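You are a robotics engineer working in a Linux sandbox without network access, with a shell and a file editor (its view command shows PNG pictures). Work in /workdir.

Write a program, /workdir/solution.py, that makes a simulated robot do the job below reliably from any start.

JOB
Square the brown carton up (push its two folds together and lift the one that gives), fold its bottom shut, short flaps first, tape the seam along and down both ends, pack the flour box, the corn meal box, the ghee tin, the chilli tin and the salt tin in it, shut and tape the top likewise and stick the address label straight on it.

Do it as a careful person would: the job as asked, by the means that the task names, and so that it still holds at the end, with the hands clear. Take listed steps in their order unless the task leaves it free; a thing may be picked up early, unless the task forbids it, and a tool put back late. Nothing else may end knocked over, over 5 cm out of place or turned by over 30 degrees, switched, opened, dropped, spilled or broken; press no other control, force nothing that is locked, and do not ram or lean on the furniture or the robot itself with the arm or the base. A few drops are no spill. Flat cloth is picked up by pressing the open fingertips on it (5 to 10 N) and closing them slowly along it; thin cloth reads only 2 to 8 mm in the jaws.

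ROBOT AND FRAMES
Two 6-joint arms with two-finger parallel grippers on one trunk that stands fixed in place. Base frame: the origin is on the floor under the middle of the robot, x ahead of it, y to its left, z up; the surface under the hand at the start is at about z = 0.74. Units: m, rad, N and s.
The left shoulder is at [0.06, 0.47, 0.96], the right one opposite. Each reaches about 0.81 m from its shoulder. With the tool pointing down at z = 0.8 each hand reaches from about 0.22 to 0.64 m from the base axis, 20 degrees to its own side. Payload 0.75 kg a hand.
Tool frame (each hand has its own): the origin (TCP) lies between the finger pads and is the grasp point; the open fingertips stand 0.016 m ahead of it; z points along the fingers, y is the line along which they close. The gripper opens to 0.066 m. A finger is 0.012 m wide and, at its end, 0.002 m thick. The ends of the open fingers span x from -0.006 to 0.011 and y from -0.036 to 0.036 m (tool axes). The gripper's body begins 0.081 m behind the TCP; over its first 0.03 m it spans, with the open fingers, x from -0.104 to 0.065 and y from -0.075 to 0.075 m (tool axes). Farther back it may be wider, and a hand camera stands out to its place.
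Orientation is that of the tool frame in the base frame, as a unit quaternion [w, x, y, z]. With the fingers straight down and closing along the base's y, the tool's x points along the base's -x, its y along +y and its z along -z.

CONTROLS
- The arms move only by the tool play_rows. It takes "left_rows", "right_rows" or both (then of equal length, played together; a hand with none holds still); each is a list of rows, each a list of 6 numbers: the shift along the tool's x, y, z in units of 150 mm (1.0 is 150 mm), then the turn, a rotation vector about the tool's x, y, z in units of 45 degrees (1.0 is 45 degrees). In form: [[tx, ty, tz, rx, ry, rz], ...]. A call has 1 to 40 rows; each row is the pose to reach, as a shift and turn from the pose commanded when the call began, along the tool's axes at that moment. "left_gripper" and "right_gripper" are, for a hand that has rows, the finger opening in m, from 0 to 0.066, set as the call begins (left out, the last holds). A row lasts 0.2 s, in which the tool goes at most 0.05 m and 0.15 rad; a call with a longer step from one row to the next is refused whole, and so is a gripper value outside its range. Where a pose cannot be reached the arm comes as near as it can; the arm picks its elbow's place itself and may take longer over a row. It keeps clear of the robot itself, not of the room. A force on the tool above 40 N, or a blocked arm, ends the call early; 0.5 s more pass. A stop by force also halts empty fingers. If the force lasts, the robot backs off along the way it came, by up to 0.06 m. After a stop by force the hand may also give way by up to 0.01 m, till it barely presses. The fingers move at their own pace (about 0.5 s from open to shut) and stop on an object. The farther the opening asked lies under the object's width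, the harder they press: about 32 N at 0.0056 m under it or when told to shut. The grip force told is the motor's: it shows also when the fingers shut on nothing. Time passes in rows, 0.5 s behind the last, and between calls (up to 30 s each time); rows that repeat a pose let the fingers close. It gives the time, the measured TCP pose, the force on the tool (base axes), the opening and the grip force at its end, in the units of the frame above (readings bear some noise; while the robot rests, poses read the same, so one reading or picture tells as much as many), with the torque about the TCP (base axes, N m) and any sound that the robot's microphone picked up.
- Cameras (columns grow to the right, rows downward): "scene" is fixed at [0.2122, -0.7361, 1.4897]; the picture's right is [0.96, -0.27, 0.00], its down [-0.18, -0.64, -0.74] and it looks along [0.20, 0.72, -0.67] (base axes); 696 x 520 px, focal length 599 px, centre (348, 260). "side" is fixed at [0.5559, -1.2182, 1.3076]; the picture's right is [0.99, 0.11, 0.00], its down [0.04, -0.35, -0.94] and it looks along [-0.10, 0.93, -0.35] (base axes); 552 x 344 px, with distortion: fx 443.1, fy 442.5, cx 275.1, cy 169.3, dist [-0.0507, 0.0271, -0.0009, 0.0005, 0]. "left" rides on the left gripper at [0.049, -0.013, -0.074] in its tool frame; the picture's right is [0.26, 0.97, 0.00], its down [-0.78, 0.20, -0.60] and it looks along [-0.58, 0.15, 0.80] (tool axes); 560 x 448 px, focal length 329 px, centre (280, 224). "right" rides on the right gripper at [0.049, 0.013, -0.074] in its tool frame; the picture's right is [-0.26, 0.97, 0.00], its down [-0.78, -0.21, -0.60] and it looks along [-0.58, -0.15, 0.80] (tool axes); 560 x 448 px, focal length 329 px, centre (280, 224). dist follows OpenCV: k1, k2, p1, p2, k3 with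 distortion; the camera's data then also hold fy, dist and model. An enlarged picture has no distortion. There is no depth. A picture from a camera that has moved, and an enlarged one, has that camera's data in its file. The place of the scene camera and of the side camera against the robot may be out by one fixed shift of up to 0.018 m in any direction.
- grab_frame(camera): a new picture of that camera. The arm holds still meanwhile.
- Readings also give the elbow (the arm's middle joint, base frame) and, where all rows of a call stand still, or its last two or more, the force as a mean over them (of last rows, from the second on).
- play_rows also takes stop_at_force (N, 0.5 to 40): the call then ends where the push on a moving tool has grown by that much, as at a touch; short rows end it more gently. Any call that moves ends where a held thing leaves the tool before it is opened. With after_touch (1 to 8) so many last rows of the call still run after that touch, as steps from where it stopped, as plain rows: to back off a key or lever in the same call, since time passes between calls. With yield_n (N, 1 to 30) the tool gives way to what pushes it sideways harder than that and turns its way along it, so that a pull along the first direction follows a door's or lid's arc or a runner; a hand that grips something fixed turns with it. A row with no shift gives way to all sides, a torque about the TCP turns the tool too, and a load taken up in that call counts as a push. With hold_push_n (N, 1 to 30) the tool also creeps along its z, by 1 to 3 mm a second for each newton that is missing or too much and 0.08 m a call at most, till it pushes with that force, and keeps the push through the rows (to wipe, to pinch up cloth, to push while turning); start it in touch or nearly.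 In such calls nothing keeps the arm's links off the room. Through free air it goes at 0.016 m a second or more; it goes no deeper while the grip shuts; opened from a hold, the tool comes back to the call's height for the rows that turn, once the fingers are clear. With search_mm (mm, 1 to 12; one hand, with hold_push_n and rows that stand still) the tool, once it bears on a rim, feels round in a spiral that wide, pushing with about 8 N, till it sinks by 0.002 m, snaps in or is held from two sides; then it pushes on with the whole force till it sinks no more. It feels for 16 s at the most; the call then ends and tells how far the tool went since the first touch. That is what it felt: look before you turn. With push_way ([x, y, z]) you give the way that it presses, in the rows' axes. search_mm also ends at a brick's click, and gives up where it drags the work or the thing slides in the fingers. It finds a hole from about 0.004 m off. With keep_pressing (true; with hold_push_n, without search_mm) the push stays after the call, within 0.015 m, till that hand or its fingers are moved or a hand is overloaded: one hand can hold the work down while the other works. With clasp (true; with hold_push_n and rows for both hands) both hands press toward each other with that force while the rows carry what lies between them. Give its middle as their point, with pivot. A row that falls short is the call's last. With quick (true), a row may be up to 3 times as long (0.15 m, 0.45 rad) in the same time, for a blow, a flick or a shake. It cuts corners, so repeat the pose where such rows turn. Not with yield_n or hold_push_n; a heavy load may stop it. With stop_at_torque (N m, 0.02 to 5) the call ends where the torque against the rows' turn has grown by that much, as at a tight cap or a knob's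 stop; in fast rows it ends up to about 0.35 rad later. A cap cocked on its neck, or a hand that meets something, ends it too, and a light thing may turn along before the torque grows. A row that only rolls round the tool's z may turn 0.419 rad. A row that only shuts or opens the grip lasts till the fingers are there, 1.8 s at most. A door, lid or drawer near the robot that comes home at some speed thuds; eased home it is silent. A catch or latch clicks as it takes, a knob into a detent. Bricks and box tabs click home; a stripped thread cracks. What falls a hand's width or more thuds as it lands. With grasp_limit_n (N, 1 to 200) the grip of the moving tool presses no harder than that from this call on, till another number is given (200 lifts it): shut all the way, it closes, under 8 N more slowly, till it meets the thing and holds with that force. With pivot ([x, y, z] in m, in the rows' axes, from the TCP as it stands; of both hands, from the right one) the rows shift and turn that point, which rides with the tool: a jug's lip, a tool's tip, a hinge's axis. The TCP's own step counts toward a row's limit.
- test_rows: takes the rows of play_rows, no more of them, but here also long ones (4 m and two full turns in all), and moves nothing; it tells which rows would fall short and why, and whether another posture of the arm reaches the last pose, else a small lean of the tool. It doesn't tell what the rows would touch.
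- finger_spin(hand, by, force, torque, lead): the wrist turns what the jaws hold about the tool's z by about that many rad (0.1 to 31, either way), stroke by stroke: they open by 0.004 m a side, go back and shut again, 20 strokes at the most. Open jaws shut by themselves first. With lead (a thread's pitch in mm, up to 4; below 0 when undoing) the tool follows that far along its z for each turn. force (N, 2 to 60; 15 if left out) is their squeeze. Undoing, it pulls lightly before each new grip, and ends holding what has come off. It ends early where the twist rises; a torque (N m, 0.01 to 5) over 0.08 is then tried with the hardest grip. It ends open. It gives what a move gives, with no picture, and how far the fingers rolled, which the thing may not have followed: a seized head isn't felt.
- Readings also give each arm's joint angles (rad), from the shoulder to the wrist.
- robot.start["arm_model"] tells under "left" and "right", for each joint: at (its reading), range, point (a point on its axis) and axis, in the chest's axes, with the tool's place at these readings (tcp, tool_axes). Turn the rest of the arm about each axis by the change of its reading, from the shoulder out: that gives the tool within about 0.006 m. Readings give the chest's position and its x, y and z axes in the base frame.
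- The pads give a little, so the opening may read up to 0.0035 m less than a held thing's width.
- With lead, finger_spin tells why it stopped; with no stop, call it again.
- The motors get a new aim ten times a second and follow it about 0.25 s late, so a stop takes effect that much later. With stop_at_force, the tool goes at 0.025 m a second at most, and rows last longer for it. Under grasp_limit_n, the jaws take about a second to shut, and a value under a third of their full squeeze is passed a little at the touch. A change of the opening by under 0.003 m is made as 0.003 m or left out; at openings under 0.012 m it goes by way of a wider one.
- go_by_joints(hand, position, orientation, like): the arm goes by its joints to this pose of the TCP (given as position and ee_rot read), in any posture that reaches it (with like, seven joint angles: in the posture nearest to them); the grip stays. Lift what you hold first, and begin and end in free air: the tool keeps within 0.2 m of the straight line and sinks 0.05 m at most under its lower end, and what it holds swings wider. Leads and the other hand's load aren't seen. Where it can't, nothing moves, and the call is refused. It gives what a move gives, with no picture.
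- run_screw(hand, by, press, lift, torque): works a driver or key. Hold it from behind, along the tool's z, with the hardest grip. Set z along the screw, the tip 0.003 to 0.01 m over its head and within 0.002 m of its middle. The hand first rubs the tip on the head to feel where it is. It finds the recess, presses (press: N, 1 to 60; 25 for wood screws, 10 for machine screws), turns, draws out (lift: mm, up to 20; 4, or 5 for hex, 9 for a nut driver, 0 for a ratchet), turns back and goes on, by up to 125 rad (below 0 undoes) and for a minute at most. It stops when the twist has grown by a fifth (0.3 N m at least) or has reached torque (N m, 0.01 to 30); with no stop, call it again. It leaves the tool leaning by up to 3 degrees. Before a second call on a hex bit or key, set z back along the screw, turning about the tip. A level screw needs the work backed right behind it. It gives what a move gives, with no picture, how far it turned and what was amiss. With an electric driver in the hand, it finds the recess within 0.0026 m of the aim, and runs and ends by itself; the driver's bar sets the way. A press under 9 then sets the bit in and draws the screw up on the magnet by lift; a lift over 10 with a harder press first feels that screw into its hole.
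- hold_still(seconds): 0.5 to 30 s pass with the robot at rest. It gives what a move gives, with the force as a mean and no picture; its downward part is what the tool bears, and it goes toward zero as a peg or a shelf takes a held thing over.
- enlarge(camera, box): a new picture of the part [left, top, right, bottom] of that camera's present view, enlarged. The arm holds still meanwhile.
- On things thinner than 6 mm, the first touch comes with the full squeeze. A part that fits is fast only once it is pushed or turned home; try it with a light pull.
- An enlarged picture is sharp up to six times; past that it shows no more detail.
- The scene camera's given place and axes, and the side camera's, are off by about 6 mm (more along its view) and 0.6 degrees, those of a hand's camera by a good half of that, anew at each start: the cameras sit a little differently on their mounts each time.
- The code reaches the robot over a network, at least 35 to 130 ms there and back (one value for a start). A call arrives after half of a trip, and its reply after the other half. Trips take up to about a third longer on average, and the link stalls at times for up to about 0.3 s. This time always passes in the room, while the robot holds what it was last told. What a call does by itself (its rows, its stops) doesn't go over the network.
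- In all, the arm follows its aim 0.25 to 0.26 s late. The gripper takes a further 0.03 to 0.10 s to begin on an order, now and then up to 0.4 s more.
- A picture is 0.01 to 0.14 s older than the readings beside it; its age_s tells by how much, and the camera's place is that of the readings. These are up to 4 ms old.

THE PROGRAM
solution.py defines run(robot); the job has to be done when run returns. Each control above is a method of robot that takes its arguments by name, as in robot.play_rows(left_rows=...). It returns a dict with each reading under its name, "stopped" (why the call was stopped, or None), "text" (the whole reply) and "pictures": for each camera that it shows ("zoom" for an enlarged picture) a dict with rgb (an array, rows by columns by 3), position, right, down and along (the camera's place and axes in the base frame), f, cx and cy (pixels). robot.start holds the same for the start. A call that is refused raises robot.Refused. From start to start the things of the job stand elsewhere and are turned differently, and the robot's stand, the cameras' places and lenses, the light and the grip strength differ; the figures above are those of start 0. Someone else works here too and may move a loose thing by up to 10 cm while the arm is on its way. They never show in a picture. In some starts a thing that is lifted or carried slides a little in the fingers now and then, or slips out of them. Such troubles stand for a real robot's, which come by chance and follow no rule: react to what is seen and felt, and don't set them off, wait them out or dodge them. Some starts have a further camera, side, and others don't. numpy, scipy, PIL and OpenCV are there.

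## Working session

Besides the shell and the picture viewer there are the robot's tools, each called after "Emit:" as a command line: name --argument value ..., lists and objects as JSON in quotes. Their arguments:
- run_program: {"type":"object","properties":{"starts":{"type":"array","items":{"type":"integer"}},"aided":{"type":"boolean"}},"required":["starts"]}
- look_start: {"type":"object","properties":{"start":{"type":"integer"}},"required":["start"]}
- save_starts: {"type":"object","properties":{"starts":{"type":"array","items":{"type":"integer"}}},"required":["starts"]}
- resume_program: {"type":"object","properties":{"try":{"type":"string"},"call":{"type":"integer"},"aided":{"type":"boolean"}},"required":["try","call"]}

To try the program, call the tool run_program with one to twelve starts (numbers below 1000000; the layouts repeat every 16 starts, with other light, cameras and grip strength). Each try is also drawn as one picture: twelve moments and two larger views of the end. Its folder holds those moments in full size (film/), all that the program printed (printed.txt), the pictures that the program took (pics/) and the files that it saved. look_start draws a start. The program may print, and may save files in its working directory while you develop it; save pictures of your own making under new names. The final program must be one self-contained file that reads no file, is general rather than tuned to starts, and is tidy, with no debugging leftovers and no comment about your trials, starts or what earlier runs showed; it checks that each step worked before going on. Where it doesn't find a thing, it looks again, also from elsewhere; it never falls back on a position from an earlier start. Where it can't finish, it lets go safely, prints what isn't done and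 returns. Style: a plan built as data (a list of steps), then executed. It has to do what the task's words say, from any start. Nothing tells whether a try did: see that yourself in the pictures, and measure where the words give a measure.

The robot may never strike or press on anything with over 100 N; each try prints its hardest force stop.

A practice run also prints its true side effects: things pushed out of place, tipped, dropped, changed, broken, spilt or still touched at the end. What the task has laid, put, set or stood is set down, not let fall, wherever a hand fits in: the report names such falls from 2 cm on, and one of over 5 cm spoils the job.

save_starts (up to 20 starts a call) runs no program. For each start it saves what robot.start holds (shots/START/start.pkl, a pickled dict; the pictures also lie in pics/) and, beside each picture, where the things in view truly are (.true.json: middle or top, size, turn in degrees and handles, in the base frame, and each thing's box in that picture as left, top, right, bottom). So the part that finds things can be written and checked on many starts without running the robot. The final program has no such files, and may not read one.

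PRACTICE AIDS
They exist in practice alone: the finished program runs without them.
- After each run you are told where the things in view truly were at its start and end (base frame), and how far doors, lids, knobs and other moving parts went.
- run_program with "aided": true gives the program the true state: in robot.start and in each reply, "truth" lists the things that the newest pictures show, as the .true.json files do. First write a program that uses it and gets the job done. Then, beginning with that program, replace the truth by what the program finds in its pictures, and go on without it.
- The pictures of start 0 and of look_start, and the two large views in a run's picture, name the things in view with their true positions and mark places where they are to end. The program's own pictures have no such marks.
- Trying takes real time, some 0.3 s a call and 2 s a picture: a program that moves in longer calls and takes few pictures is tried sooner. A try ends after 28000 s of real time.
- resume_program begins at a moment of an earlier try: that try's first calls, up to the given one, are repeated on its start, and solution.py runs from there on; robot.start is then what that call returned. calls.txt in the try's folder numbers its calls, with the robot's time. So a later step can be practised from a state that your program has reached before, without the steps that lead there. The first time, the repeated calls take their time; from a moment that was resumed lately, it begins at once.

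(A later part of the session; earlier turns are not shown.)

```bash
cd /workdir/dev; cat j4.py j5.py plan.py dbg.py
```

```text
# ---------------------------------------------------------------- turning over and packing

def turn_over(job):
    """Tip the box onto its far end between both hands, then take it by a flap and stand it on its bottom."""
    B, goal = job.box, job.sites["packing"]
    way = [B @ on_end(angle, height) for angle, height in ((0, 0.1), (0, 0.125), (20, 0.15), (45, 0.16), (70, 0.15), (90, 0.125), (90, 0.1086))]
    if not clasp(job, at_wall, way, 0.042):
        raise Trouble("the box could not be tipped over")
    shape = placed(carton([math.pi / 2] * 4, [0] * 4, 0, rotm(Y, -math.pi / 2)))
    measure(job, shape, values_of(shifted(B, -0.0275 * B[:3, 0])), [0.03, 0.03, 0.15], 0.2)
    E = shifted(job.box, 0.0275 * job.box[:3, 0]) @ on_end(90, 0.1086)
    log("   on end off by", mm(E[:3, 3] - way[-1][:3, 3]), round(deg(yaw_of(job.box) - yaw_of(B)), 1)); state()  #D
    job.park(job.L)
    if not carry_by_flap(job, job.R, ON_SHORT_FLAP, [E] + tumbling(E, goal @ OVERTURNED, 0.0894)):
        raise Trouble("the box could not be stood on its bottom")
    job.upright = True
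    measure_box(job, goal, 0, 0)


def shift_full_box(job, name, work):
    """Slide the upright box, between both hands, to the site of this name unless it is near enough."""
    goal = job.sites[name]
    for _ in range(3):
        B = job.box
        if abs(wrap(yaw_of(B) - yaw_of(goal))) < rad(9) and (suits(job, work, B) or apart(B, goal)[0] < 0.008):
            return
        held = clasp(job, at_full_box, [blend(B, goal, s) for s in np.linspace(0, 1, 5)], 0.066)
        measure_box(job, goal if held else B, job.flaps[:2].mean(), job.flaps[2:].mean())
    if margins(job, work, [job.box]).min() < -0.015:
        raise Trouble("the box could not be brought to a good place")


def splay(job, kind):
    """Bend a pair of the top's flaps outward, so that they leave room for the hand."""
    B, arms = job.box, job.arms
    place = lambda arm, angle, off=0.004: B @ inside_flap(kind, arm.side, angle, off)
    normal = lambda arm, angle: B[:3, :3] @ slant(90 + min(angle, -22), outward(kind, arm.side))
    for arm in arms:
        job.ready(arm, [shifted(place(arm, 0, 0.028), 0.07 * UP)] + [place(arm, a) for a in (0, -45, -102)])
    job.move({arm: place(arm, 0, 0.028) for arm in arms}, grips={arm: 0.05 * (kind == "long") for arm in arms})
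    job.settle(*arms)
    follow(job, arms, [(-angle, more) for angle, more in FOLDING + [(102, 0)]], place, normal)
    job.move({arm: [place(arm, -80), place(arm, -50, 0.015), shifted(place(arm, -40, 0.02), 0.1 * UP)] for arm in arms}, step=0.02)
    job.move({}, grips={arm: 0.066 for arm in arms})
    state("off")  #D


def open_wide(job):
    shift_full_box(job, "packing", PACKING)
    if job.flaps[:2].max() > -35:
        splay(job, "long")
        measure_box(job, job.box, -53, job.flaps[2:].mean())
    if job.flaps[2:].max() > -35:
        splay(job, "short")
        measure_box(job, job.box, -53, -53)


def watch_box(job):
    """Post the right hand to watch the box. Returns a function that tells the box's frame from a new picture."""
    R, B, flaps = job.R, job.box, [*np.radians(job.flaps), 0]
    shape = placed(standing(job)([0, 0, 0] + flaps) - TABLE * UP)
    job.ready(R, [R.gaze(np.array([max(B[0, 3] - 0.08, 0.25), B[1, 3] - 0.33, TABLE + 0.4]), B[:3, 3] + 0.08 * UP)])

    def seen(guess):
        views = [job.view(R)]
        masks = cardboard(views)
        for start in (lambda: guess, lambda: search(shape, around(guess), [0.02, 0.02, 0.1], views, masks)[0]):
            x, share, n = fit(shape, start(), [0.03, 0.03, 0.15], views, masks, (16, 12, 8, 6, 5, 5))
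            log("      watch", mm(x[:2]), round(deg(x[2]), 1), round(share, 2), n)  #D
            if share > 0.6 and n > 40:
                return x
        return guess

    first = last = seen(np.array(values_of(B)))

    def frame():
        nonlocal last
        last = seen(last)
        x = values_of(B) + last - first
        job.box = level([*x[:2], TABLE], x[2])
        return job.box

    return frame


def pack(job):
    """Stand the tins in the far half of the box, and lay the two boxes, one on the other, in its near half."""
    box = watch_box(job)
    boxes = sorted(GOODS[:2], key=lambda name: np.linalg.norm(job.spots[name][:3, 3] - job.L.shoulder))
    for name, (slot, lean) in zip([*GOODS[2:], *boxes], SLOTS):
        transfer(job, name, lambda F: box() @ slot, lean, 0.2)
        check_spot(job, name)  #D
        if shows(name, job.view(job.L), job.spots[name]):
            job.packed.add(name)
    measure_box(job, job.box, -53, -53)


SHUTTING_TOP = [(-50, 0), (-36, 1), (-22, 1), (-8, 1), (4, 0), (16, 0), (28, 0), (40, 0), (52, 0), (64, 0), (77, 0), (90, 0)]


def come_behind(job, arms, kind, gap):
    """Bring hands to the outside of splayed top flaps. Returns where they are to be, by angle."""
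    B = job.box
    place = lambda arm, angle, off=0.005: B @ top_flap(kind, arm.side, angle, off)
    for arm in arms:
        job.ready(arm, [shifted(place(arm, -56, 0.025), 0.1 * UP)] + [place(arm, a) for a in (-56, 0, 45, 95)])
    job.move({arm: place(arm, -56, 0.025) for arm in arms}, grips={arm: gap for arm in arms}, rest=1)
    job.settle(*arms)
    return place


def leave_flaps(job, place):
    job.move({arm: [place(arm, 70), place(arm, 40, 0.02), shifted(place(arm, 30, 0.03), 0.1 * UP)] for arm in job.arms}, step=0.02)
    job.move({}, grips={arm: 0.066 for arm in job.arms})
    state("off")  #D


def fold_top_short(job):
    push = inward(job.box, "short")
    place = come_behind(job, job.arms, "short", 0)
    force = follow(job, job.arms, SHUTTING_TOP + [(97, 0)], place, push)
    follow(job, [job.R], [(110, 0), (125, 0)], place, push, force)
    job.wait(10)
    leave_flaps(job, place)
    measure_box(job, job.box, -53, 60)


def hold_short_flaps(job):
    """Press both short flaps down with the left hand. Returns its way off them."""
    L, B = job.L, job.box
    press = lambda s, z: B @ presser(yaw_of(B), s, z)
    job.ready(L, [press(-0.046, 0.12), press(-0.046, 0.04), press(-0.046, -0.02)])
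    job.move({L: press(-0.046, 0.052)}, grips={L: 0})
    job.settle(L)
    for s, z, force in ((-0.046, 0.025, 2), (-0.046, 0.01, 5), (-0.048, -0.004, 7), (-0.05, -0.01, 9)):
        job.move({L: press(s, z)}, pushes={L: -force * UP}, step=0.01)
    brief("presser", "L")  #D
    return [shifted(press(-0.05, 0.02), -0.005 * B[:3, 1]), shifted(press(-0.05, 0.12), -0.04 * B[:3, 1])]


def fold_top_long(job):
    """Hold the short flaps down while the right long flap comes over them, then fold the left one."""
    L, R, B = job.L, job.R, job.box
    push = inward(B, "long")
    job.ready(R, [B @ shifted(top_flap("long", -1, -56, 0.025), 0.1 * UP)])
    way_off = hold_short_flaps(job) if job.flaps[:2].max() < 0 else [L.aim]
    place = come_behind(job, [R], "long", 0.04)
    force = follow(job, [R], SHUTTING_TOP[:5] + [(14, 0), (24, 0), (33, 0), (42, 0)], place, push)
    job.move({L: way_off}, step=0.015)
    follow(job, [R], SHUTTING_TOP[8:], place, push, force)
    job.move({}, pushes={R: -12 * UP})
    come_behind(job, [L], "long", 0.04)
    follow(job, [L], SHUTTING_TOP + [(90, 0)], place, push)
    job.wait(10)
    leave_flaps(job, place)
    measure_box(job, B, 45, 90)


# ---------------------------------------------------------------- the label

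def take_label(job):
    """Pinch the label's free end and peel it off its feeder."""
    R = job.R
    F = seek(job, "label")
    F = level([*F[:2, 3], TABLE + 0.075], wrap(yaw_of(F), math.pi))
    T = F @ ON_LABEL
    raised = F @ tip([-0.035, 0, 0.16], axes(slant(82, X), y=-UP))
    job.ready(R, [backed(T, 0.07), T, shifted(T, 0.04 * UP), raised])
    job.move({R: backed(T, 0.03)}, grips={R: 0.035})
    job.settle(R)
    job.move({R: T}, step=0.01)
    job.move({}, grips={R: 0}, rest=4, grasp_limit_n=200)
    check_label(job, "shut")  #D
    job.move({R: shifted(T, 0.03 * UP + 0.005 * F[:3, 0])}, step=0.005)
    job.move({R: raised}, step=0.012)
    check_label(job, "up")  #D


def stick_label(job):
    """Lay the label on the lid, far end first, and press it on all over."""
    shift_full_box(job, "label", LABELLING)
    R, B = job.R, job.box
    job.park(job.L)
    take_label(job)
    job.ready(R, [B @ laying(50, 0.08), B @ laying(50), B @ laying(25), B @ laying(0)])
    job.move({R: B @ laying(50, 0.02)})
    job.settle(R)
    check_label(job, "over")  #D
    job.move({R: [B @ laying(angle) for angle in (50, 38, 25, 12)]}, step=0.008)
    job.move({R: B @ laying(0, 0.004)}, pushes={R: -2 * UP}, step=0.008)
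    check_label(job, "laid")  #D
    job.move({R: shifted(R.aim, 0.002 * UP)}, grips={R: 0.012}, rest=2)
    job.move({R: shifted(R.aim, 0.03 * B[:3, 0] + 0.006 * UP)}, step=0.006)
    job.move({R: shifted(R.aim, 0.02 * B[:3, 0] + 0.07 * UP)})
    check_label(job, "off")  #D
    job.ready(R, [B @ on_lid(-0.043, 0.06), B @ on_lid(0.043, 0)])
    job.move({R: B @ on_lid(-0.043, 0.025)}, grips={R: 0.02})
    job.settle(R)
    for s in (-0.043, -0.014, 0.014, 0.043):
        job.move({R: B @ on_lid(s, 0.02)})
        job.move({R: B @ on_lid(s, 0)}, pushes={R: -8 * UP}, step=0.008, rest=2)
        check_label(job, f"pressed {s}")  #D
        job.move({R: B @ on_lid(s, 0.02)}, step=0.012)
    job.move({R: B @ on_lid(0.043, 0.15)}, grips={R: 0.066})
    measure_box(job, B, 90, 90)
    check_label(job, "end")  #D


def labelled(job):
    """Whether the last pictures show the label lying on the lid, along the seam."""
    views = [seen_as("label", view)[0] for view in job.views]
    masks = [ramp(-view.warm, -0.3, -0.15) for view in views]
    B, shape = job.box, placed([slab([0, 0, LOW], [0.114, 0.076, 0.0004])])
    x, share, n = fit(shape, values_of(shifted(B, LABEL_ASIDE * B[:3, 1])), [0.02, 0.02, 0.2], views, masks, (14, 10, 7, 5, 4))
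    log("   labelled?", mm(at(inv(B), [*x[:2], TABLE])), round(deg(wrap(x[2] - yaw_of(B))), 1), round(share, 2), n)  #D
    return share > 0.45 and abs(wrap(x[2] - yaw_of(B))) < rad(10)


# ---------------------------------------------------------------- the plan

def flaps(long=(-90, 120), short=(-90, 120)):
    """A check that the upper flaps, as last measured, lie within these ranges of angles."""
    return lambda job: all(low < angle < high for angle, (low, high) in zip(job.flaps, (long, long, short, short)))


def let_go(job):
    """Put the tape gun back, take the hands off whatever they touch, and park them."""
    if job.gun_home is not None and holds_gun(job):
        job.move({job.R: shifted(job.R.aim, max(TABLE + 0.3 - job.R.tips[2], 0) * UP)}, step=0.02)
        put_gun_back(job)
    for arm in job.arms:
        arm.hold(None)
        job.move({arm: arm.aim}, grips={arm: min(arm.gap + 0.015, 0.066)}, rest=2)
        job.move({arm: above(arm, arm.aim, max(TABLE + 0.28 - arm.tips[2], 0))}, step=0.02)
    job.park()


Step = collections.namedtuple("Step", "name act worked tries")
PLAN = [
    Step("find the carton", calibrate, lambda job: job.box is not None, 3),
    Step("find the other things", survey, lambda job: len(job.spots) == len(THINGS), 1),
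    Step("make room", make_room, lambda job: not in_the_way(job, -0.01), 2),
    Step("square the carton up", square_up, lambda job: abs(job.shear) < rad(28), 5),
    Step("stand it bottom up", stand_up, lambda job: job.flaps is not None, 3),
    Step("fold the bottom's short flaps", fold_bottom_short, flaps(short=(50, 120)), 3),
    Step("fold the bottom's long flaps", fold_bottom_long, flaps(long=(30, 100), short=(50, 120)), 3),
    Step("tape the bottom", tape_bottom, taped, 3),
    Step("turn the box over", turn_over, lambda job: job.upright, 1),
    Step("open its top wide", open_wide, flaps(long=(-90, -30), short=(-90, -30)), 3),
    Step("pack the goods", pack, lambda job: len(job.packed) == len(GOODS), 1),
    Step("fold the top's short flaps", fold_top_short, flaps(short=(20, 120)), 3),
    Step("fold the top's long flaps", fold_top_long, flaps(long=(25, 100), short=(20, 120)), 3),
    Step("tape the top", tape_top, taped, 3),
    Step("stick the label on", stick_label, labelled, 1),
]


def carry_out(job, step):
    for attempt in range(step.tries):
        job.attempt = attempt
        step.act(job)
        if step.worked(job):
            return
        log("   CHECK FAILED", step.name)  #D
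    raise Trouble("it did not come out right")


def run(robot):
    job, to_do = Job(robot), list(PLAN)
    try:
        while to_do:
            carry_out(job, to_do[0])
            to_do.pop(0)
        job.park()
    except (Trouble, robot.Refused) as trouble:
        with contextlib.suppress(Trouble, robot.Refused):
            let_go(job)
        print(f"Stopped: {trouble}. Not done: {'; '.join(step.name for step in to_do) or 'park the hands'}.")

# ---------------------------------------------------------------- development aids
import sys, builtins, traceback, pickle, json, time, glob
np.set_printoptions(precision=3, suppress=True, linewidth=200)
VERBOSE = False
_logf, TRUTH, COUNT, JOB = [], {}, [0], []
def log(*a, **k):
    if not _logf: _logf.append(open("log.txt", "w"))
    builtins.print(*a, file=_logf[0], flush=True, **k)
def mm(v):
    return str(np.round(np.asarray(v) * 1000).astype(int).tolist()).replace(", ", ",")
def true(name):
    return TRUTH.get(name, (0, None))[1]
def fresh():
    return {n: t for n, (c, t) in TRUTH.items() if c == COUNT[0]}
def state(tag=""):
    out = []
    for n, t in fresh().items():
        if n == "brown carton": out.append(f"C{mm(t['centre'])} y{t['yaw']:.0f} t{t['tilt']}")
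        elif "carton" in n and "now" in t:
            w = n.split()[2:]
            if w[0] in ("back", "right") and w[1] == "wall": continue
            out.append((w[0][0].upper() + ("" if w[1] == "wall" else w[1][0])) + f"={t['now']:.0f}")
    log("   ", tag, " ".join(sorted(out)))
def brief(tag="", arms="LR", st=True):
    job = JOB[0]
    s = str(tag)
    for a in [getattr(job, c) for c in arms]:
        s += f" {a.name[0].upper()} lag={mm(a.lag)} g={a.gap*1000:.1f}"
    state(s) if st else log("   ", s)
def check_flat(job):
    c = true("brown carton")
    if c: log("   flat off by", mm(job.box[:2, 3] - (np.array(c["centre"]) + 0.075 * heading(rad(c["yaw"])))[:2]), round(deg(wrap(yaw_of(job.box) - rad(c["yaw"]))), 1))
def true_box():
    cs, ys = [], []
    for n, t in fresh().items():
        if "carton" in n and "flap" in n and abs(t["axis"][2]) < 0.3:
            p, a = np.array(t["pivot"]), unit(t["axis"]); short = "left" in n or "right" in n
            inward = np.cross(a, UP if p[2] > (0.79 if JOB[0].upright else 0.866) else -UP)
            cs.append(p + (0.105 if short else 0.075) * inward)
            if not short: ys.append(math.atan2(a[1], a[0]))
    if "brown carton" in fresh(): ys = [rad(true("brown carton")["yaw"])]
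    return level([*np.mean(cs, 0)[:2], TABLE], ys[0]) if cs and ys else None
FIXED = {}
def snap(cam, p=None, r=0.2):
    robot = JOB[0].robot
    if p is None: return robot.grab_frame(camera=cam)
    if cam not in FIXED: FIXED[cam] = robot.start.get("pictures", {}).get(cam) or robot.grab_frame(camera=cam)["pictures"][cam]
    P = FIXED[cam]; d = np.asarray(p) - P["position"]; z = d @ P["along"]
    u = P["cx"] + P["f"] * (d @ P["right"]) / z, P["cy"] + P["f"] * (d @ P["down"]) / z; k = P["f"] * r / z
    H, W = P["rgb"].shape[:2]
    robot.enlarge(camera=cam, box=[int(v) for v in (max(0, u[0] - k * W / H), max(0, u[1] - k), min(W, u[0] + k * W / H), min(H, u[1] + k))])
def both(p, r=0.2):
    snap("scene", p, r); snap("side", p, r)
class Proxy:
    def __init__(s, robot):
        s.r, s.start, s.Refused = robot, robot.start, robot.Refused; s.note(robot.start)
    def note(s, r):
        for t in r.get("truth") or []: TRUTH[t["name"]] = (COUNT[0], t)
        if r.get("heard"): log("      heard", r["heard"], r.get("clock"))
        if r.get("stopped"): log("      STOPPED", r["stopped"][:110], r.get("clock"))
        for k in r:
            if k not in ("stopped", "text", "clock", "truth", "pictures", "chest position", "chest axes", "arm_model", "heard", "taken") and not k.startswith(("left_", "right_", "stop")) and "joints allow" not in k and "times" not in k:
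                log("      NOTE", k, str(r[k])[:150])
    def __getattr__(s, name):
        def call(**k):
            r = getattr(s.r, name)(**k); COUNT[0] += 1; s.note(r); return r
        return call
def run(robot):
    first, stop = globals().get("FIRST", 0), globals().get("STOP", 99)
    proxy = Proxy(robot)
    if globals().get("RESUME"):
        f = open(glob.glob(f"/workdir/runs/{RESUME}*/states.pkl")[0], "rb"); S = []
        while True:
            try: S.append(pickle.load(f))
            except EOFError: break
        first, clock, COUNT[0], arms, d, old = min(S, key=lambda s: abs(s[1] - robot.start["clock"]))
        log("resumed at step", first, clock, robot.start["clock"])
        for n, v in old.items(): TRUTH.setdefault(n, v)
        job = Job.__new__(Job); job.sounds, job.packed, job.gun_home, job.flaps = "", set(), None, None; job.__dict__.update(d); job.robot = proxy
        job.L, job.R = job.arms = tuple(Arm.__new__(Arm) for _ in arms)
        for a, v in zip(job.arms, arms): a.__dict__.update(v)
        job.took(robot.start)
    else:
        job = Job(proxy)
    JOB.append(job)
    if "dry_hook" in globals(): robot.bot = job; dry_hook(job); first = FIRST
    out, shots = open("states.pkl", "wb"), open("views.pkl", "wb")
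    pickle.dump([a.__dict__ for a in job.arms], shots); nview = [0]
    plain = Job.view
    def view(s, arm):
        v = plain(s, arm)
        pickle.dump(dict(n=nview[0], step=now[0], arm=arm.name, rgb=cv2.imencode(".png", v.rgb)[1].tobytes(), f=v.f, centre=v.centre, reading=v.reading, q=v.q, mount=v.mount, gap=arm.gap,
                         offset=arm.offset, lens=arm.lens, truth={n: t for n, (c, t) in TRUTH.items()}, fresh=list(fresh())), shots); shots.flush()
        v.n = nview[0]; nview[0] += 1
        return v
    Job.view = view; now = [0]
    try:
        for i, step in enumerate(PLAN + [Step("park", Job.park, lambda job: True, 1)]):
            if i < first: continue
            pickle.dump((i, job.last["clock"], COUNT[0], [a.__dict__ for a in job.arms], {k: v for k, v in job.__dict__.items() if k not in ("robot", "L", "R", "arms", "last", "views")}, TRUTH), out); out.flush()
            log(f"== {i} {step.name} (call {COUNT[0]}, {job.last['clock']:.0f} s, view {nview[0]})"); now[0] = i
            if i > stop: break
            carry_out(job, step)
        if "after" in globals(): after(job)
    except Exception:
        log(traceback.format_exc()[-900:]); builtins.print("EXC", [f.name for f in traceback.extract_tb(sys.exc_info()[2])][1:], sys.exc_info()[1])
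def check_spot(job, name):
    t = true({"tape gun": "red tape gun", "label": "address label"}.get(name, name)); F = job.spots[name]
    if t: log("   spot", name, mm(F[:2, 3]), "off", mm(F[:2, 3] - t["centre"][:2]), "" if "tin" in name else round(deg(wrap(yaw_of(F) - rad(t["yaw"]) - (name != "tape gun") * math.pi / 2, math.pi)), 1))
def check_box(job):
    B = true_box()
    if B is not None: log("   box off by", mm(job.box[:2, 3] - B[:2, 3]), round(deg(wrap(yaw_of(job.box) - yaw_of(B), math.pi)), 1))
    state()
def true_gun(G):
    t = fresh().get("red tape gun")
    if not t: return None
    c, h = np.array(t["centre"]), np.array(t["handles"][0]); d = unit(c - h)
    ct = math.cos(rad(t["tilt"]))
    best = min((abs(z[2] - ct) + 0.02 * np.linalg.norm(z - G[:3, 2]), tuple(z)) for z in (rotm(d, a) @ unit(G[:3, 2] - d * (d @ G[:3, 2])) for a in np.radians(np.arange(-20, 20, 0.25))))
    z = np.array(best[1]); x = rotm(z, -math.atan2(0.0167, 0.0937)) @ d
    return pose(c, axes(z, x=x))
def check_gun(job, H):
    G = job.R.T @ inv(H); T = true_gun(G)
    if T is not None: D = inv(G) @ T; log("   gun in hand: handle off", mm(at(D, [-0.04, -0.0167, 0]) - [-0.04, -0.0167, 0]), "roller off", mm(at(D, ROLLER) - ROLLER), "turn", np.degrees(rotvec(D[:3, :3])).round(1), "gap", mm(job.R.gap))
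def check_roller(job, top, place):
    G = job.R.T @ inv(job.grip); T = true_gun(G); B = true_box(); x = ""
    if T is not None and B is not None:
        B = level(B[:3, 3], yaw_of(job.box) + wrap(yaw_of(B) - yaw_of(job.box), math.pi)); T = inv(B) @ T
        x = f"true {mm(at(T, ROLLER) - top * UP)} axis {np.round(T[:3, 2], 2)} phi {deg(math.atan2(-T[0, 0], -T[2, 0])):.0f} box {mm(at(inv(job.box), B[:3, 3])[:2])} {deg(yaw_of(inv(job.box) @ B)):.1f}"
    log("     ", place[:3], mm(at(inv(job.box) @ G, ROLLER) - top * UP), mm(job.R.gap), x)
def check_label(job, tag):
    t = fresh().get("address label"); B = true_box()
    if t: log("   label", tag, mm(at(inv(job.box), t["centre"])), round(deg(wrap(rad(t["yaw"] + 90) - yaw_of(job.box), math.pi)), 1), "tilt", t["tilt"], t["foot_top_z"], "in hand", mm(at(inv(job.R.T), t["centre"])), "lag", mm(job.R.lag), "gap", job.R.gap)
```

```bash
cd /workdir/dev; ./b; cat lg; cat mont.py | head -40
```

```text
#!/bin/bash
# lg [run prefix] [width]: a run's log
d=$(ls -d /workdir/runs/${1:-[0-9]}* | sort | tail -1); echo $d; sed -E 's/ (Bb|Bt|Fb|Ft|Lb|Lt|Rb|Rt)=-?[01]\b//g; s/ lag=//g' $d/log.txt | cut -c1-${2:-190}
#!/usr/bin/env python3
"""mont.py RUN [-c cols] [-s scale] ids...  -> /tmp/m.png ; ids are picture numbers or ranges a-b, or f (film)"""
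import sys, glob, cv2, numpy as np, os
a = sys.argv[1:]
run = a.pop(0)
runs = sorted(glob.glob('/workdir/runs/*'))
d = runs[-1] if run == 'l' else runs[int(run)] if run.startswith('-') else glob.glob(f'/workdir/runs/{int(run):03d}_*')[0]
cols, s, out = 2, 1.0, '/tmp/m.png'
while a and a[0] in ('-c', '-s', '-o'):
    k, v = a.pop(0), a.pop(0)
    if k == '-c': cols = int(v)
    elif k == '-s': s = float(v)
    else: out = v
fs = []
for x in a or ['1-999']:
    if x == 'f': fs += sorted(glob.glob(d + '/film/*.png')); continue
    if not x[0].isdigit(): fs += sorted(glob.glob(d + '/' + x)); continue
    lo, hi = (x.split('-') + [x])[:2] if '-' in x else (x, x)
    for i in range(int(lo), int(hi) + 1):
        fs += sorted(glob.glob(f'{d}/pics/{i:03d}_*.png'))
ims = []
for f in fs:
    im = cv2.imread(f)
    if s != 1: im = cv2.resize(im, None, fx=s, fy=s, interpolation=cv2.INTER_AREA)
    cv2.putText(im, os.path.basename(f)[:-4], (4, 16), 0, 0.55, (0, 255, 255), 2)
    ims.append(im)
H, W = max(i.shape[0] for i in ims), max(i.shape[1] for i in ims)
M = np.zeros((H * ((len(ims) + cols - 1) // cols), W * min(cols, len(ims)), 3), np.uint8)
for k, im in enumerate(ims):
    M[k // cols * H:k // cols * H + im.shape[0], k % cols * W:k % cols * W + im.shape[1]] = im
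cv2.imwrite(out, M); print(d, len(ims), M.shape)
```

Emit:
run_program --starts '[8,3]' --aided true

```text
start 8: the program ran to its end; ended at 495 s after 220 calls; force stops 0; side effects: none; picture: runs/099_start8/film.png
truly, at the start (base frame, m): brown carton middle [0.438, 0.176, 0.742], turned -90.0 degrees; flour box middle [0.456, 0.448, 0.761], turned -35.0 degrees; brown carton inside top [0.394, 0.176, 0.818], turned -90.0 degrees; corn meal box middle [0.575, 0.519, 0.761], turned 24.0 degrees; ghee tin middle [0.298, 0.356, 0.761], turned -72.0 degrees; chilli tin middle [0.446, 0.635, 0.758], turned -171.0 degrees; salt tin middle [0.28, 0.47, 0.758], turned 159.0 degrees; address label middle [0.438, -0.37, 0.815], turned -64.0 degrees; brown carton back bottom flap middle [0.35, 0.026, 0.751], turned to 0.0 degrees (shut 90.0, open 0.0); brown carton right bottom flap middle [0.354, -0.004, 0.744], turned to -0.0 degrees (shut 90.0, open 0.0); brown carton front bottom flap middle [0.349, 0.176, 0.742], turned to 0.0 degrees (shut 90.0, open 0.0); brown carton back wall middle [0.439, 0.026, 0.751], turned to 178.0 degrees (shut 90.0, open 0.0); brown carton left bottom flap middle [0.353, 0.206, 0.748], turned to 0.0 degrees (shut 90.0, open 0.0); brown carton right wall middle [0.439, -0.004, 0.744], turned to 2.0 degrees (shut 90.0, open 0.0); brown carton left wall middle [0.438, 0.206, 0.748], turned to 2.0 degrees (shut 90.0, open 0.0); brown carton back top flap middle [0.527, 0.026, 0.751], turned to 0.0 degrees (shut 90.0, open 0.0)
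truly, at the end (base frame, m): brown carton middle [0.26, -0.031, 0.866], turned -36.0 degrees; flour box middle [0.456, 0.448, 0.761], turned -35.0 degrees; brown carton inside top [0.305, 0.031, 0.911], turned -36.0 degrees; corn meal box middle [0.575, 0.519, 0.761], turned 24.0 degrees; ghee tin middle [0.298, 0.356, 0.761], turned -72.0 degrees; chilli tin middle [0.446, 0.635, 0.758], turned -171.0 degrees; salt tin middle [0.28, 0.47, 0.758], turned 159.0 degrees; address label middle [0.438, -0.37, 0.815], turned -64.0 degrees; brown carton right wall middle [0.39, -0.031, 0.866], turned to 91.2 degrees (shut 90.0, open 0.0); brown carton right bottom flap middle [0.359, -0.009, 0.914], turned to 89.0 degrees (shut 90.0, open 0.0); red tape gun middle [0.523, -0.187, 0.769], turned -6.0 degrees; label feeder middle [0.461, -0.359, 0.777], turned -64.0 degrees; brown carton front bottom flap middle [0.247, -0.049, 0.948], turned to -35.4 degrees (shut 90.0, open 0.0); brown carton back bottom flap middle [0.33, 0.07, 0.94], turned to 53.4 degrees (shut 90.0, open 0.0); brown carton back wall middle [0.348, 0.095, 0.866], turned to 88.8 degrees (shut 90.0, open 0.0); brown carton left bottom flap middle [0.249, 0.073, 0.913], turned to 90.2 degrees (shut 90.0, open 0.0)
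truly, parts that move: brown carton back bottom flap turns from 90 (shut) to 0 (open) degrees: 0 at the start, -1.9 to 90.5 on the way, 53.4 at the end; brown carton right bottom flap turns from 90 (shut) to 0 (open) degrees: -0 at the start, -0 to 147.4 on the way, 89 at the end; brown carton front bottom flap turns from 90 (shut) to 0 (open) degrees: 0 at the start, -35.5 to 90.4 on the way, -35.4 at the end; brown carton back wall turns from 90 (shut) to 0 (open) degrees: 178 at the start, 45 to 178 on the way, 88.8 at the end; brown carton left bottom flap turns from 90 (shut) to 0 (open) degrees: 0 at the start, 0 to 149.1 on the way, 90.2 at the end; brown carton right wall turns from 90 (shut) to 0 (open) degrees: 2 at the start, 2 to 135 on the way, 91.2 at the end; brown carton left wall turns from 90 (shut) to 0 (open) degrees: 2 at the start, 2 to 96.4 on the way, 91.2 at the end; brown carton back top flap turns from 90 (shut) to 0 (open) degrees: 0 at the start, 0 to 1.7 on the way, 0.3 at the end
EXC ['carry_out', 'tape_bottom', 'tape', 'take_gun', 'ready'] the right arm cannot reach its work

start 3: the program ran to its end; ended at 522 s after 229 calls; force stops 1, the hardest at 40 N; side effects: none; picture: runs/099_start3/film.png
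truly, at the start (base frame, m): brown carton middle [0.369, 0.206, 0.742], turned -80.0 degrees; flour box middle [0.594, 0.34, 0.761], turned 102.0 degrees; brown carton inside top [0.325, 0.199, 0.818], turned -80.0 degrees; corn meal box middle [0.336, 0.544, 0.761], turned 82.0 degrees; ghee tin middle [0.608, 0.475, 0.761], turned -56.0 degrees; chilli tin middle [0.525, 0.426, 0.758], turned 84.0 degrees; salt tin middle [0.286, 0.375, 0.758], turned -155.0 degrees; address label middle [0.431, -0.408, 0.815], turned -61.0 degrees; brown carton back bottom flap middle [0.307, 0.044, 0.751], turned to 0.0 degrees (shut 90.0, open 0.0); brown carton right bottom flap middle [0.316, 0.015, 0.744], turned to -0.0 degrees (shut 90.0, open 0.0); brown carton back wall middle [0.394, 0.059, 0.751], turned to 178.0 degrees (shut 90.0, open 0.0); brown carton right wall middle [0.399, 0.029, 0.744], turned to 2.0 degrees (shut 90.0, open 0.0); brown carton back top flap middle [0.482, 0.073, 0.751], turned to 0.0 degrees (shut 90.0, open 0.0); brown carton right top flap middle [0.483, 0.043, 0.744], turned to -0.0 degrees (shut 90.0, open 0.0); red tape gun middle [0.424, -0.199, 0.769], turned 0.0 degrees; brown carton front bottom flap middle [0.282, 0.192, 0.742], turned to 0.0 degrees (shut 90.0, open 0.0)
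truly, at the end (base frame, m): brown carton middle [0.33, -0.067, 0.866], turned -25.0 degrees; flour box middle [0.594, 0.34, 0.761], turned 102.0 degrees; brown carton inside top [0.362, 0.003, 0.911], turned -25.0 degrees; corn meal box middle [0.336, 0.544, 0.761], turned 82.0 degrees; ghee tin middle [0.608, 0.475, 0.761], turned -56.0 degrees; chilli tin middle [0.525, 0.426, 0.758], turned 84.0 degrees; salt tin middle [0.286, 0.375, 0.758], turned -155.0 degrees; address label middle [0.431, -0.408, 0.815], turned -61.0 degrees; red tape gun middle [0.434, -0.203, 0.769], turned -4.0 degrees; brown carton front top flap middle [0.33, -0.066, 0.778], turned to 0.8 degrees (shut 90.0, open 0.0); label feeder middle [0.454, -0.396, 0.777], turned -61.0 degrees; brown carton right top flap middle [0.462, -0.044, 0.782], turned to -0.0 degrees (shut 90.0, open 0.0); brown carton right wall middle [0.462, -0.044, 0.866], turned to 87.4 degrees (shut 90.0, open 0.0); brown carton front bottom flap middle [0.346, -0.032, 0.917], turned to 90.1 degrees (shut 90.0, open 0.0); brown carton right bottom flap middle [0.428, -0.026, 0.913], turned to 90.0 degrees (shut 90.0, open 0.0); brown carton left bottom flap middle [0.302, 0.029, 0.913], turned to 90.1 degrees (shut 90.0, open 0.0)
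truly, parts that move: brown carton back bottom flap turns from 90 (shut) to 0 (open) degrees: 0 at the start, -2 to 90.3 on the way, 90.3 at the end; brown carton right bottom flap turns from 90 (shut) to 0 (open) degrees: -0 at the start, -0 to 148.7 on the way, 90 at the end; brown carton back wall turns from 90 (shut) to 0 (open) degrees: 178 at the start, 45 to 178 on the way, 92.6 at the end; brown carton right wall turns from 90 (shut) to 0 (open) degrees: 2 at the start, 2 to 135 on the way, 87.4 at the end; brown carton back top flap turns from 90 (shut) to 0 (open) degrees: 0 at the start, 0 to 1.2 on the way, 0.8 at the end; brown carton right top flap turns from 90 (shut) to 0 (open) degrees: -0 at the start, -0 to -0 on the way, -0 at the end; brown carton front bottom flap turns from 90 (shut) to 0 (open) degrees: 0 at the start, 0 to 90.3 on the way, 90.1 at the end; brown carton left wall turns from 90 (shut) to 0 (open) degrees: 2 at the start, 2 to 97.5 on the way, 87.4 at the end
EXC ['carry_out', 'tape_bottom', 'measure_box', 'measure', 'ready'] the right arm cannot reach its work
```

```bash
cd /workdir/dev; ./lg 099_start8 | tail -45; ./lg 099_start3 | tail -70
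```

```text
      (-0.1216, -0.01, -4) [-94,-7,1] 23 true [-123,25,-6] axis [-0.1   0.99  0.04] phi 1 box [-3,-15] 0.9
      (-0.122, -0.002, 2) [-90,-10,11] 23 true [-116,25,6] axis [-0.09  0.99  0.05] phi 5 box [-3,-15] 0.9
      (-0.118, 0.022, 15) [-111,-4,28] 22 true [-116,19,24] axis [0.03 1.   0.  ] phi 15 box [-3,-15] 0.9
      (-0.095, 0.016, 16) [-105,4,17] 22 true [-111,27,14] axis [0.03 1.   0.02] phi 18 box [-3,-15] 0.9
      (-0.045, 0.016, 12) [-89,17,9] 23 true [-113,41,8] axis [-0.01  1.    0.07] phi 23 box [-3,-15] 0.9
    beside L[0,-2,-4] g=50.5 Bb=90 C[282,-37,866] y-29 t90 Fb=53 Lb=90 Rb=90
   box off by [40,-43] 3.1
     Bb=90 C[282,-37,866] y-29 t90 Fb=53 Lb=90 Rb=90
      (0.1, 0.016, 32) [107,5,10] 22 true [19,37,4] axis [-0.17  0.98  0.05] phi 31 box [70,-19] -9.1
      (0.128, 0.01, 52) [119,-7,14] 22 true [33,24,10] axis [-0.27  0.96  0.03] phi 51 box [70,-19] -9.1
      (0.128, -0.004, 58) [111,-14,18] 22 true [24,14,16] axis [-0.37  0.93  0.03] phi 60 box [70,-19] -9.1
      (0.122, 0, 58) [73,-12,17] 22 true [-13,12,14] axis [-0.31  0.95  0.05] phi 61 box [70,-19] -9.1
      (0.122, -0.045, 58) [67,-24,4] 22 true [-23,-5,14] axis [-0.37  0.92  0.1 ] phi 70 box [70,-18] -9.1
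      (0.14, -0.04, 58) [101,-16,7] 22 true [7,3,22] axis [-0.42  0.9   0.12] phi 69 box [70,-18] -9.1
    away R[-3,2,-7] g=22.0 Bb=90 C[262,-27,866] y-35 t90 Fb=-36 Lb=92 Rb=95
   gun in hand: handle off [13,1,2] roller off [10,-13,8] turn [ 0.2 -1.8 -4.4] gap 22
   spot tape gun [510,-180] off [-13,7] 5.5
   measure [341,10] [142.2  90.2  86.8  90.   90.   -1.4] 0.24 87 views 36
   measure [303,36] [143.6  88.4 -36.9 -69.9  90.   -2.1] 0.67 194 views 36
   measure [303,36] [143.6  91.4 -36.1  80.1  90.   -2. ] 0.77 211 views 36
   box off by [-1,4] -0.4
     Bb=53 C[260,-31,866] y-36 t90 Fb=-35 L=91 Lb=90 Rb=89
   taped? False [np.float64(0.1), np.float64(0.1)] 0.0 [ 91. -36.  80.  90.]
   CHECK FAILED tape the bottom
   spot tape gun [527,-183] off [4,4] 0.1
call last):
  File "solution.py", line 2074, in run
    carry_out(job, step)
    ~~~~~~~~~^^^^^^^^^^^
  File "solution.py", line 1953, in carry_out
    step.act(job)
    ~~~~~~~~^^^^^
  File "solution.py", line 1683, in tape_bottom
    tape(job, HIGH)
    ~~~~^^^^^^^^^^^
  File "solution.py", line 1633, in tape
    take_gun(job, [B @ gun_at(top, *place) @ SAGGED for place in [(-0.16, 0.06, 12)] + GUN_PLACES])
    ~~~~~~~~^^^^^^^^^^^^^^^^^^^^^^^^^^^^^^^^^^^^^^^^^^^^^^^^^^^^^^^^^^^^^^^^^^^^^^^^^^^^^^^^^^^^^^^
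  File "solution.py", line 1563, in take_gun
    job.ready(R, [shifted(T, 0.2 * UP), backed(T, 0.06), T, shifted(T, 0.28 * UP)] + then)
    ~~~~~~~~~^^^^^^^^^^^^^^^^^^^^^^^^^^^^^^^^^^^^^^^^^^^^^^^^^^^^^^^^^^^^^^^^^^^^^^^^^^^^^
  File "solution.py", line 354, in ready
    raise Trouble(f"the {arm.name} arm cannot reach its work")
<run_path>.Trouble: the right arm cannot reach its work

   gun in hand: handle off [4,1,-1] roller off [4,0,-3] turn [-0.4  0.7 -0.4] gap 32
   spot tape gun [429,-199] off [-1,-2] 0.1
      track tape gun [1,-1] -0.4 0.82 125 view 37
    shut R[-3,-6,-3] g=21.8
   gun in hand: handle off [4,2,-3] roller off [4,4,-6] turn [-0.7  1.2  0.5] gap 22
   gun in hand: handle off [3,2,-2] roller off [3,4,2] turn [ 1.  -1.3  0.5] gap 22
    pressed L[3,-1,1] g=34.3 Bb=90 C[329,-67,866] y-25 t90 Fb=90 L=87 Lb=90 Rb=90
   box off by [-3,-2] -0.6
     Bb=90 C[329,-67,866] y-25 t90 Fb=90 L=87 Lb=90 Rb=90
   gun in hand: handle off [1,2,-4] roller off [1,4,-1] turn [ 1.  -1.2  0.7] gap 22
      (-0.1216, -0.055, -4) [-119,-2,-53] 22 true [-123,-2,-54] axis [ 0.07  1.   -0.  ] phi -4 box [-2,-3] 0.6
      (-0.1216, -0.055, -4) [-97,-7,-50] 24 true [-123,4,-58] axis [-0.05  1.    0.03] phi 1 box [-2,-3] 0.6
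      heard rip 458.3
      (-0.1216, -0.04, -4) [-96,-10,-32] 23 true [-125,4,-39] axis [-0.07  1.    0.04] phi 2 box [-2,-3] 0.6
      heard rip 459.9
      (-0.1216, -0.01, -4) [-94,-10,2] 23 true [-123,8,-4] axis [-0.09  0.99  0.05] phi 2 box [-2,-3] 0.6
      heard rip 461.3
      (-0.122, -0.002, 2) [-93,-12,10] 23 true [-120,11,6] axis [-0.13  0.99  0.07] phi 6 box [-2,-3] 0.6
      (-0.118, 0.022, 15) [-111,-6,28] 22 true [-116,4,25] axis [0.03 1.   0.02] phi 15 box [-2,-3] 0.6
      (-0.095, 0.016, 16) [-87,-2,15] 22 true [-91,8,13] axis [0.02 1.   0.03] phi 16 box [-2,-3] 0.6
      heard rip 466.9
      (-0.045, 0.016, 12) [-52,4,15] 22 true [-57,11,12] axis [0.03 1.   0.04] phi 14 box [-2,-3] 0.6
    beside L[-4,-2,-3] g=49.6 Bb=90 C[330,-66,866] y-25 t90 Fb=90 L=87 Lb=90 Rb=90
   box off by [-4,-3] -0.6
     Bb=90 C[330,-66,866] y-25 t90 Fb=90 L=87 Lb=90 Rb=90
      heard rip, rip, rip, rip, rip 482.8
      (0.1, 0.016, 32) [102,2,15] 22 true [97,7,12] axis [0.03 1.   0.02] phi 32 box [-2,-5] 0.6
      (0.128, 0.01, 52) [135,-6,3] 22 true [131,2,1] axis [-0.09  1.    0.02] phi 50 box [-2,-5] 0.6
      (0.128, -0.004, 58) [124,-12,-4] 22 true [124,-3,-10] axis [-0.16  0.99  0.  ] phi 56 box [-2,-5] 0.6
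      heard rip 489.1
      (0.122, 0, 58) [110,-15,3] 23 true [121,-3,-14] axis [-0.06  1.   -0.07] phi 53 box [-2,-4] 0.6
      heard rip 491.1
      (0.122, -0.045, 58) [109,-18,-36] 23 true [121,-1,-56] axis [-0.02  1.   -0.09] phi 52 box [-2,-4] 0.6
      (0.14, -0.04, 58) [141,-5,-33] 23 true [152,12,-51] axis [-0.04  1.   -0.09] phi 52 box [-2,-4] 0.6
      heard snap 496.6
    away R[0,-1,-3] g=22.6 Bb=90 C[330,-67,866] y-25 t90 Fb=90 L=87 Lb=90 Rb=90
   gun in hand: handle off [5,-3,0] roller off [-1,-23,12] turn [ 8.3 -6.1 -6.1] gap 23
      NOTE right hand out of reach, approached as far as the arm can row 2 (row 2: the arm would meet the robot's body; short by 0.019 m and 0.0 rad)
      ANCHOR right [-28,0,181]
      REFUSED it found no way there; nothing moved
   spot tape gun [424,-202] off [-10,1] 4.2
      NOTE right hand out of reach, approached as far as the arm can row 1 (row 1: the arm would meet the robot's body; short by 0.018 m and 0.07 rad)
      ANCHOR right [-18,2,67]
      REFUSED it found no way there; nothing moved
      NOTE right hand out of reach, approached as far as the arm can row 1 (row 1: the arm would meet the robot's body; short by 0.024 m and 0.087 rad)
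      ANCHOR right [-19,3,73]
      REFUSED it found no way there; nothing moved
      NOTE right hand out of reach, approached as far as the arm can row 1 (row 1: the arm would meet the robot's body; short by 0.025 m and 0.087 rad)
      ANCHOR right [-19,3,73]
      REFUSED it found no way there; nothing moved
t call last):
  File "solution.py", line 2074, in run
    carry_out(job, step)
    ~~~~~~~~~^^^^^^^^^^^
  File "solution.py", line 1953, in carry_out
    step.act(job)
    ~~~~~~~~^^^^^
  File "solution.py", line 1684, in tape_bottom
    measure_box(job, job.box, 90, 90)
    ~~~~~~~~~~~^^^^^^^^^^^^^^^^^^^^^^
  File "solution.py", line 897, in measure_box
    job.flaps = np.degrees(measure(job, standing(job), guess, doubt, 0.16 if job.upright else 0.25, range(3, 7))[3:7])
                           ~~~~~~~^^^^^^^^^^^^^^^^^^^^^^^^^^^^^^^^^^^^^^^^^^^^^^^^^^^^^^^^^^^^^^^^^^^^^^^^^^^^^^
  File "solution.py", line 860, in measure
    job.ready(arm, [arm.gaze(np.array(eye), middle)])
    ~~~~~~~~~^^^^^^^^^^^^^^^^^^^^^^^^^^^^^^^^^^^^^^^^
  File "solution.py", line 354, in ready
    raise Trouble(f"the {arm.name} arm cannot reach its work")
<run_path>.Trouble: the right arm cannot reach its work
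```

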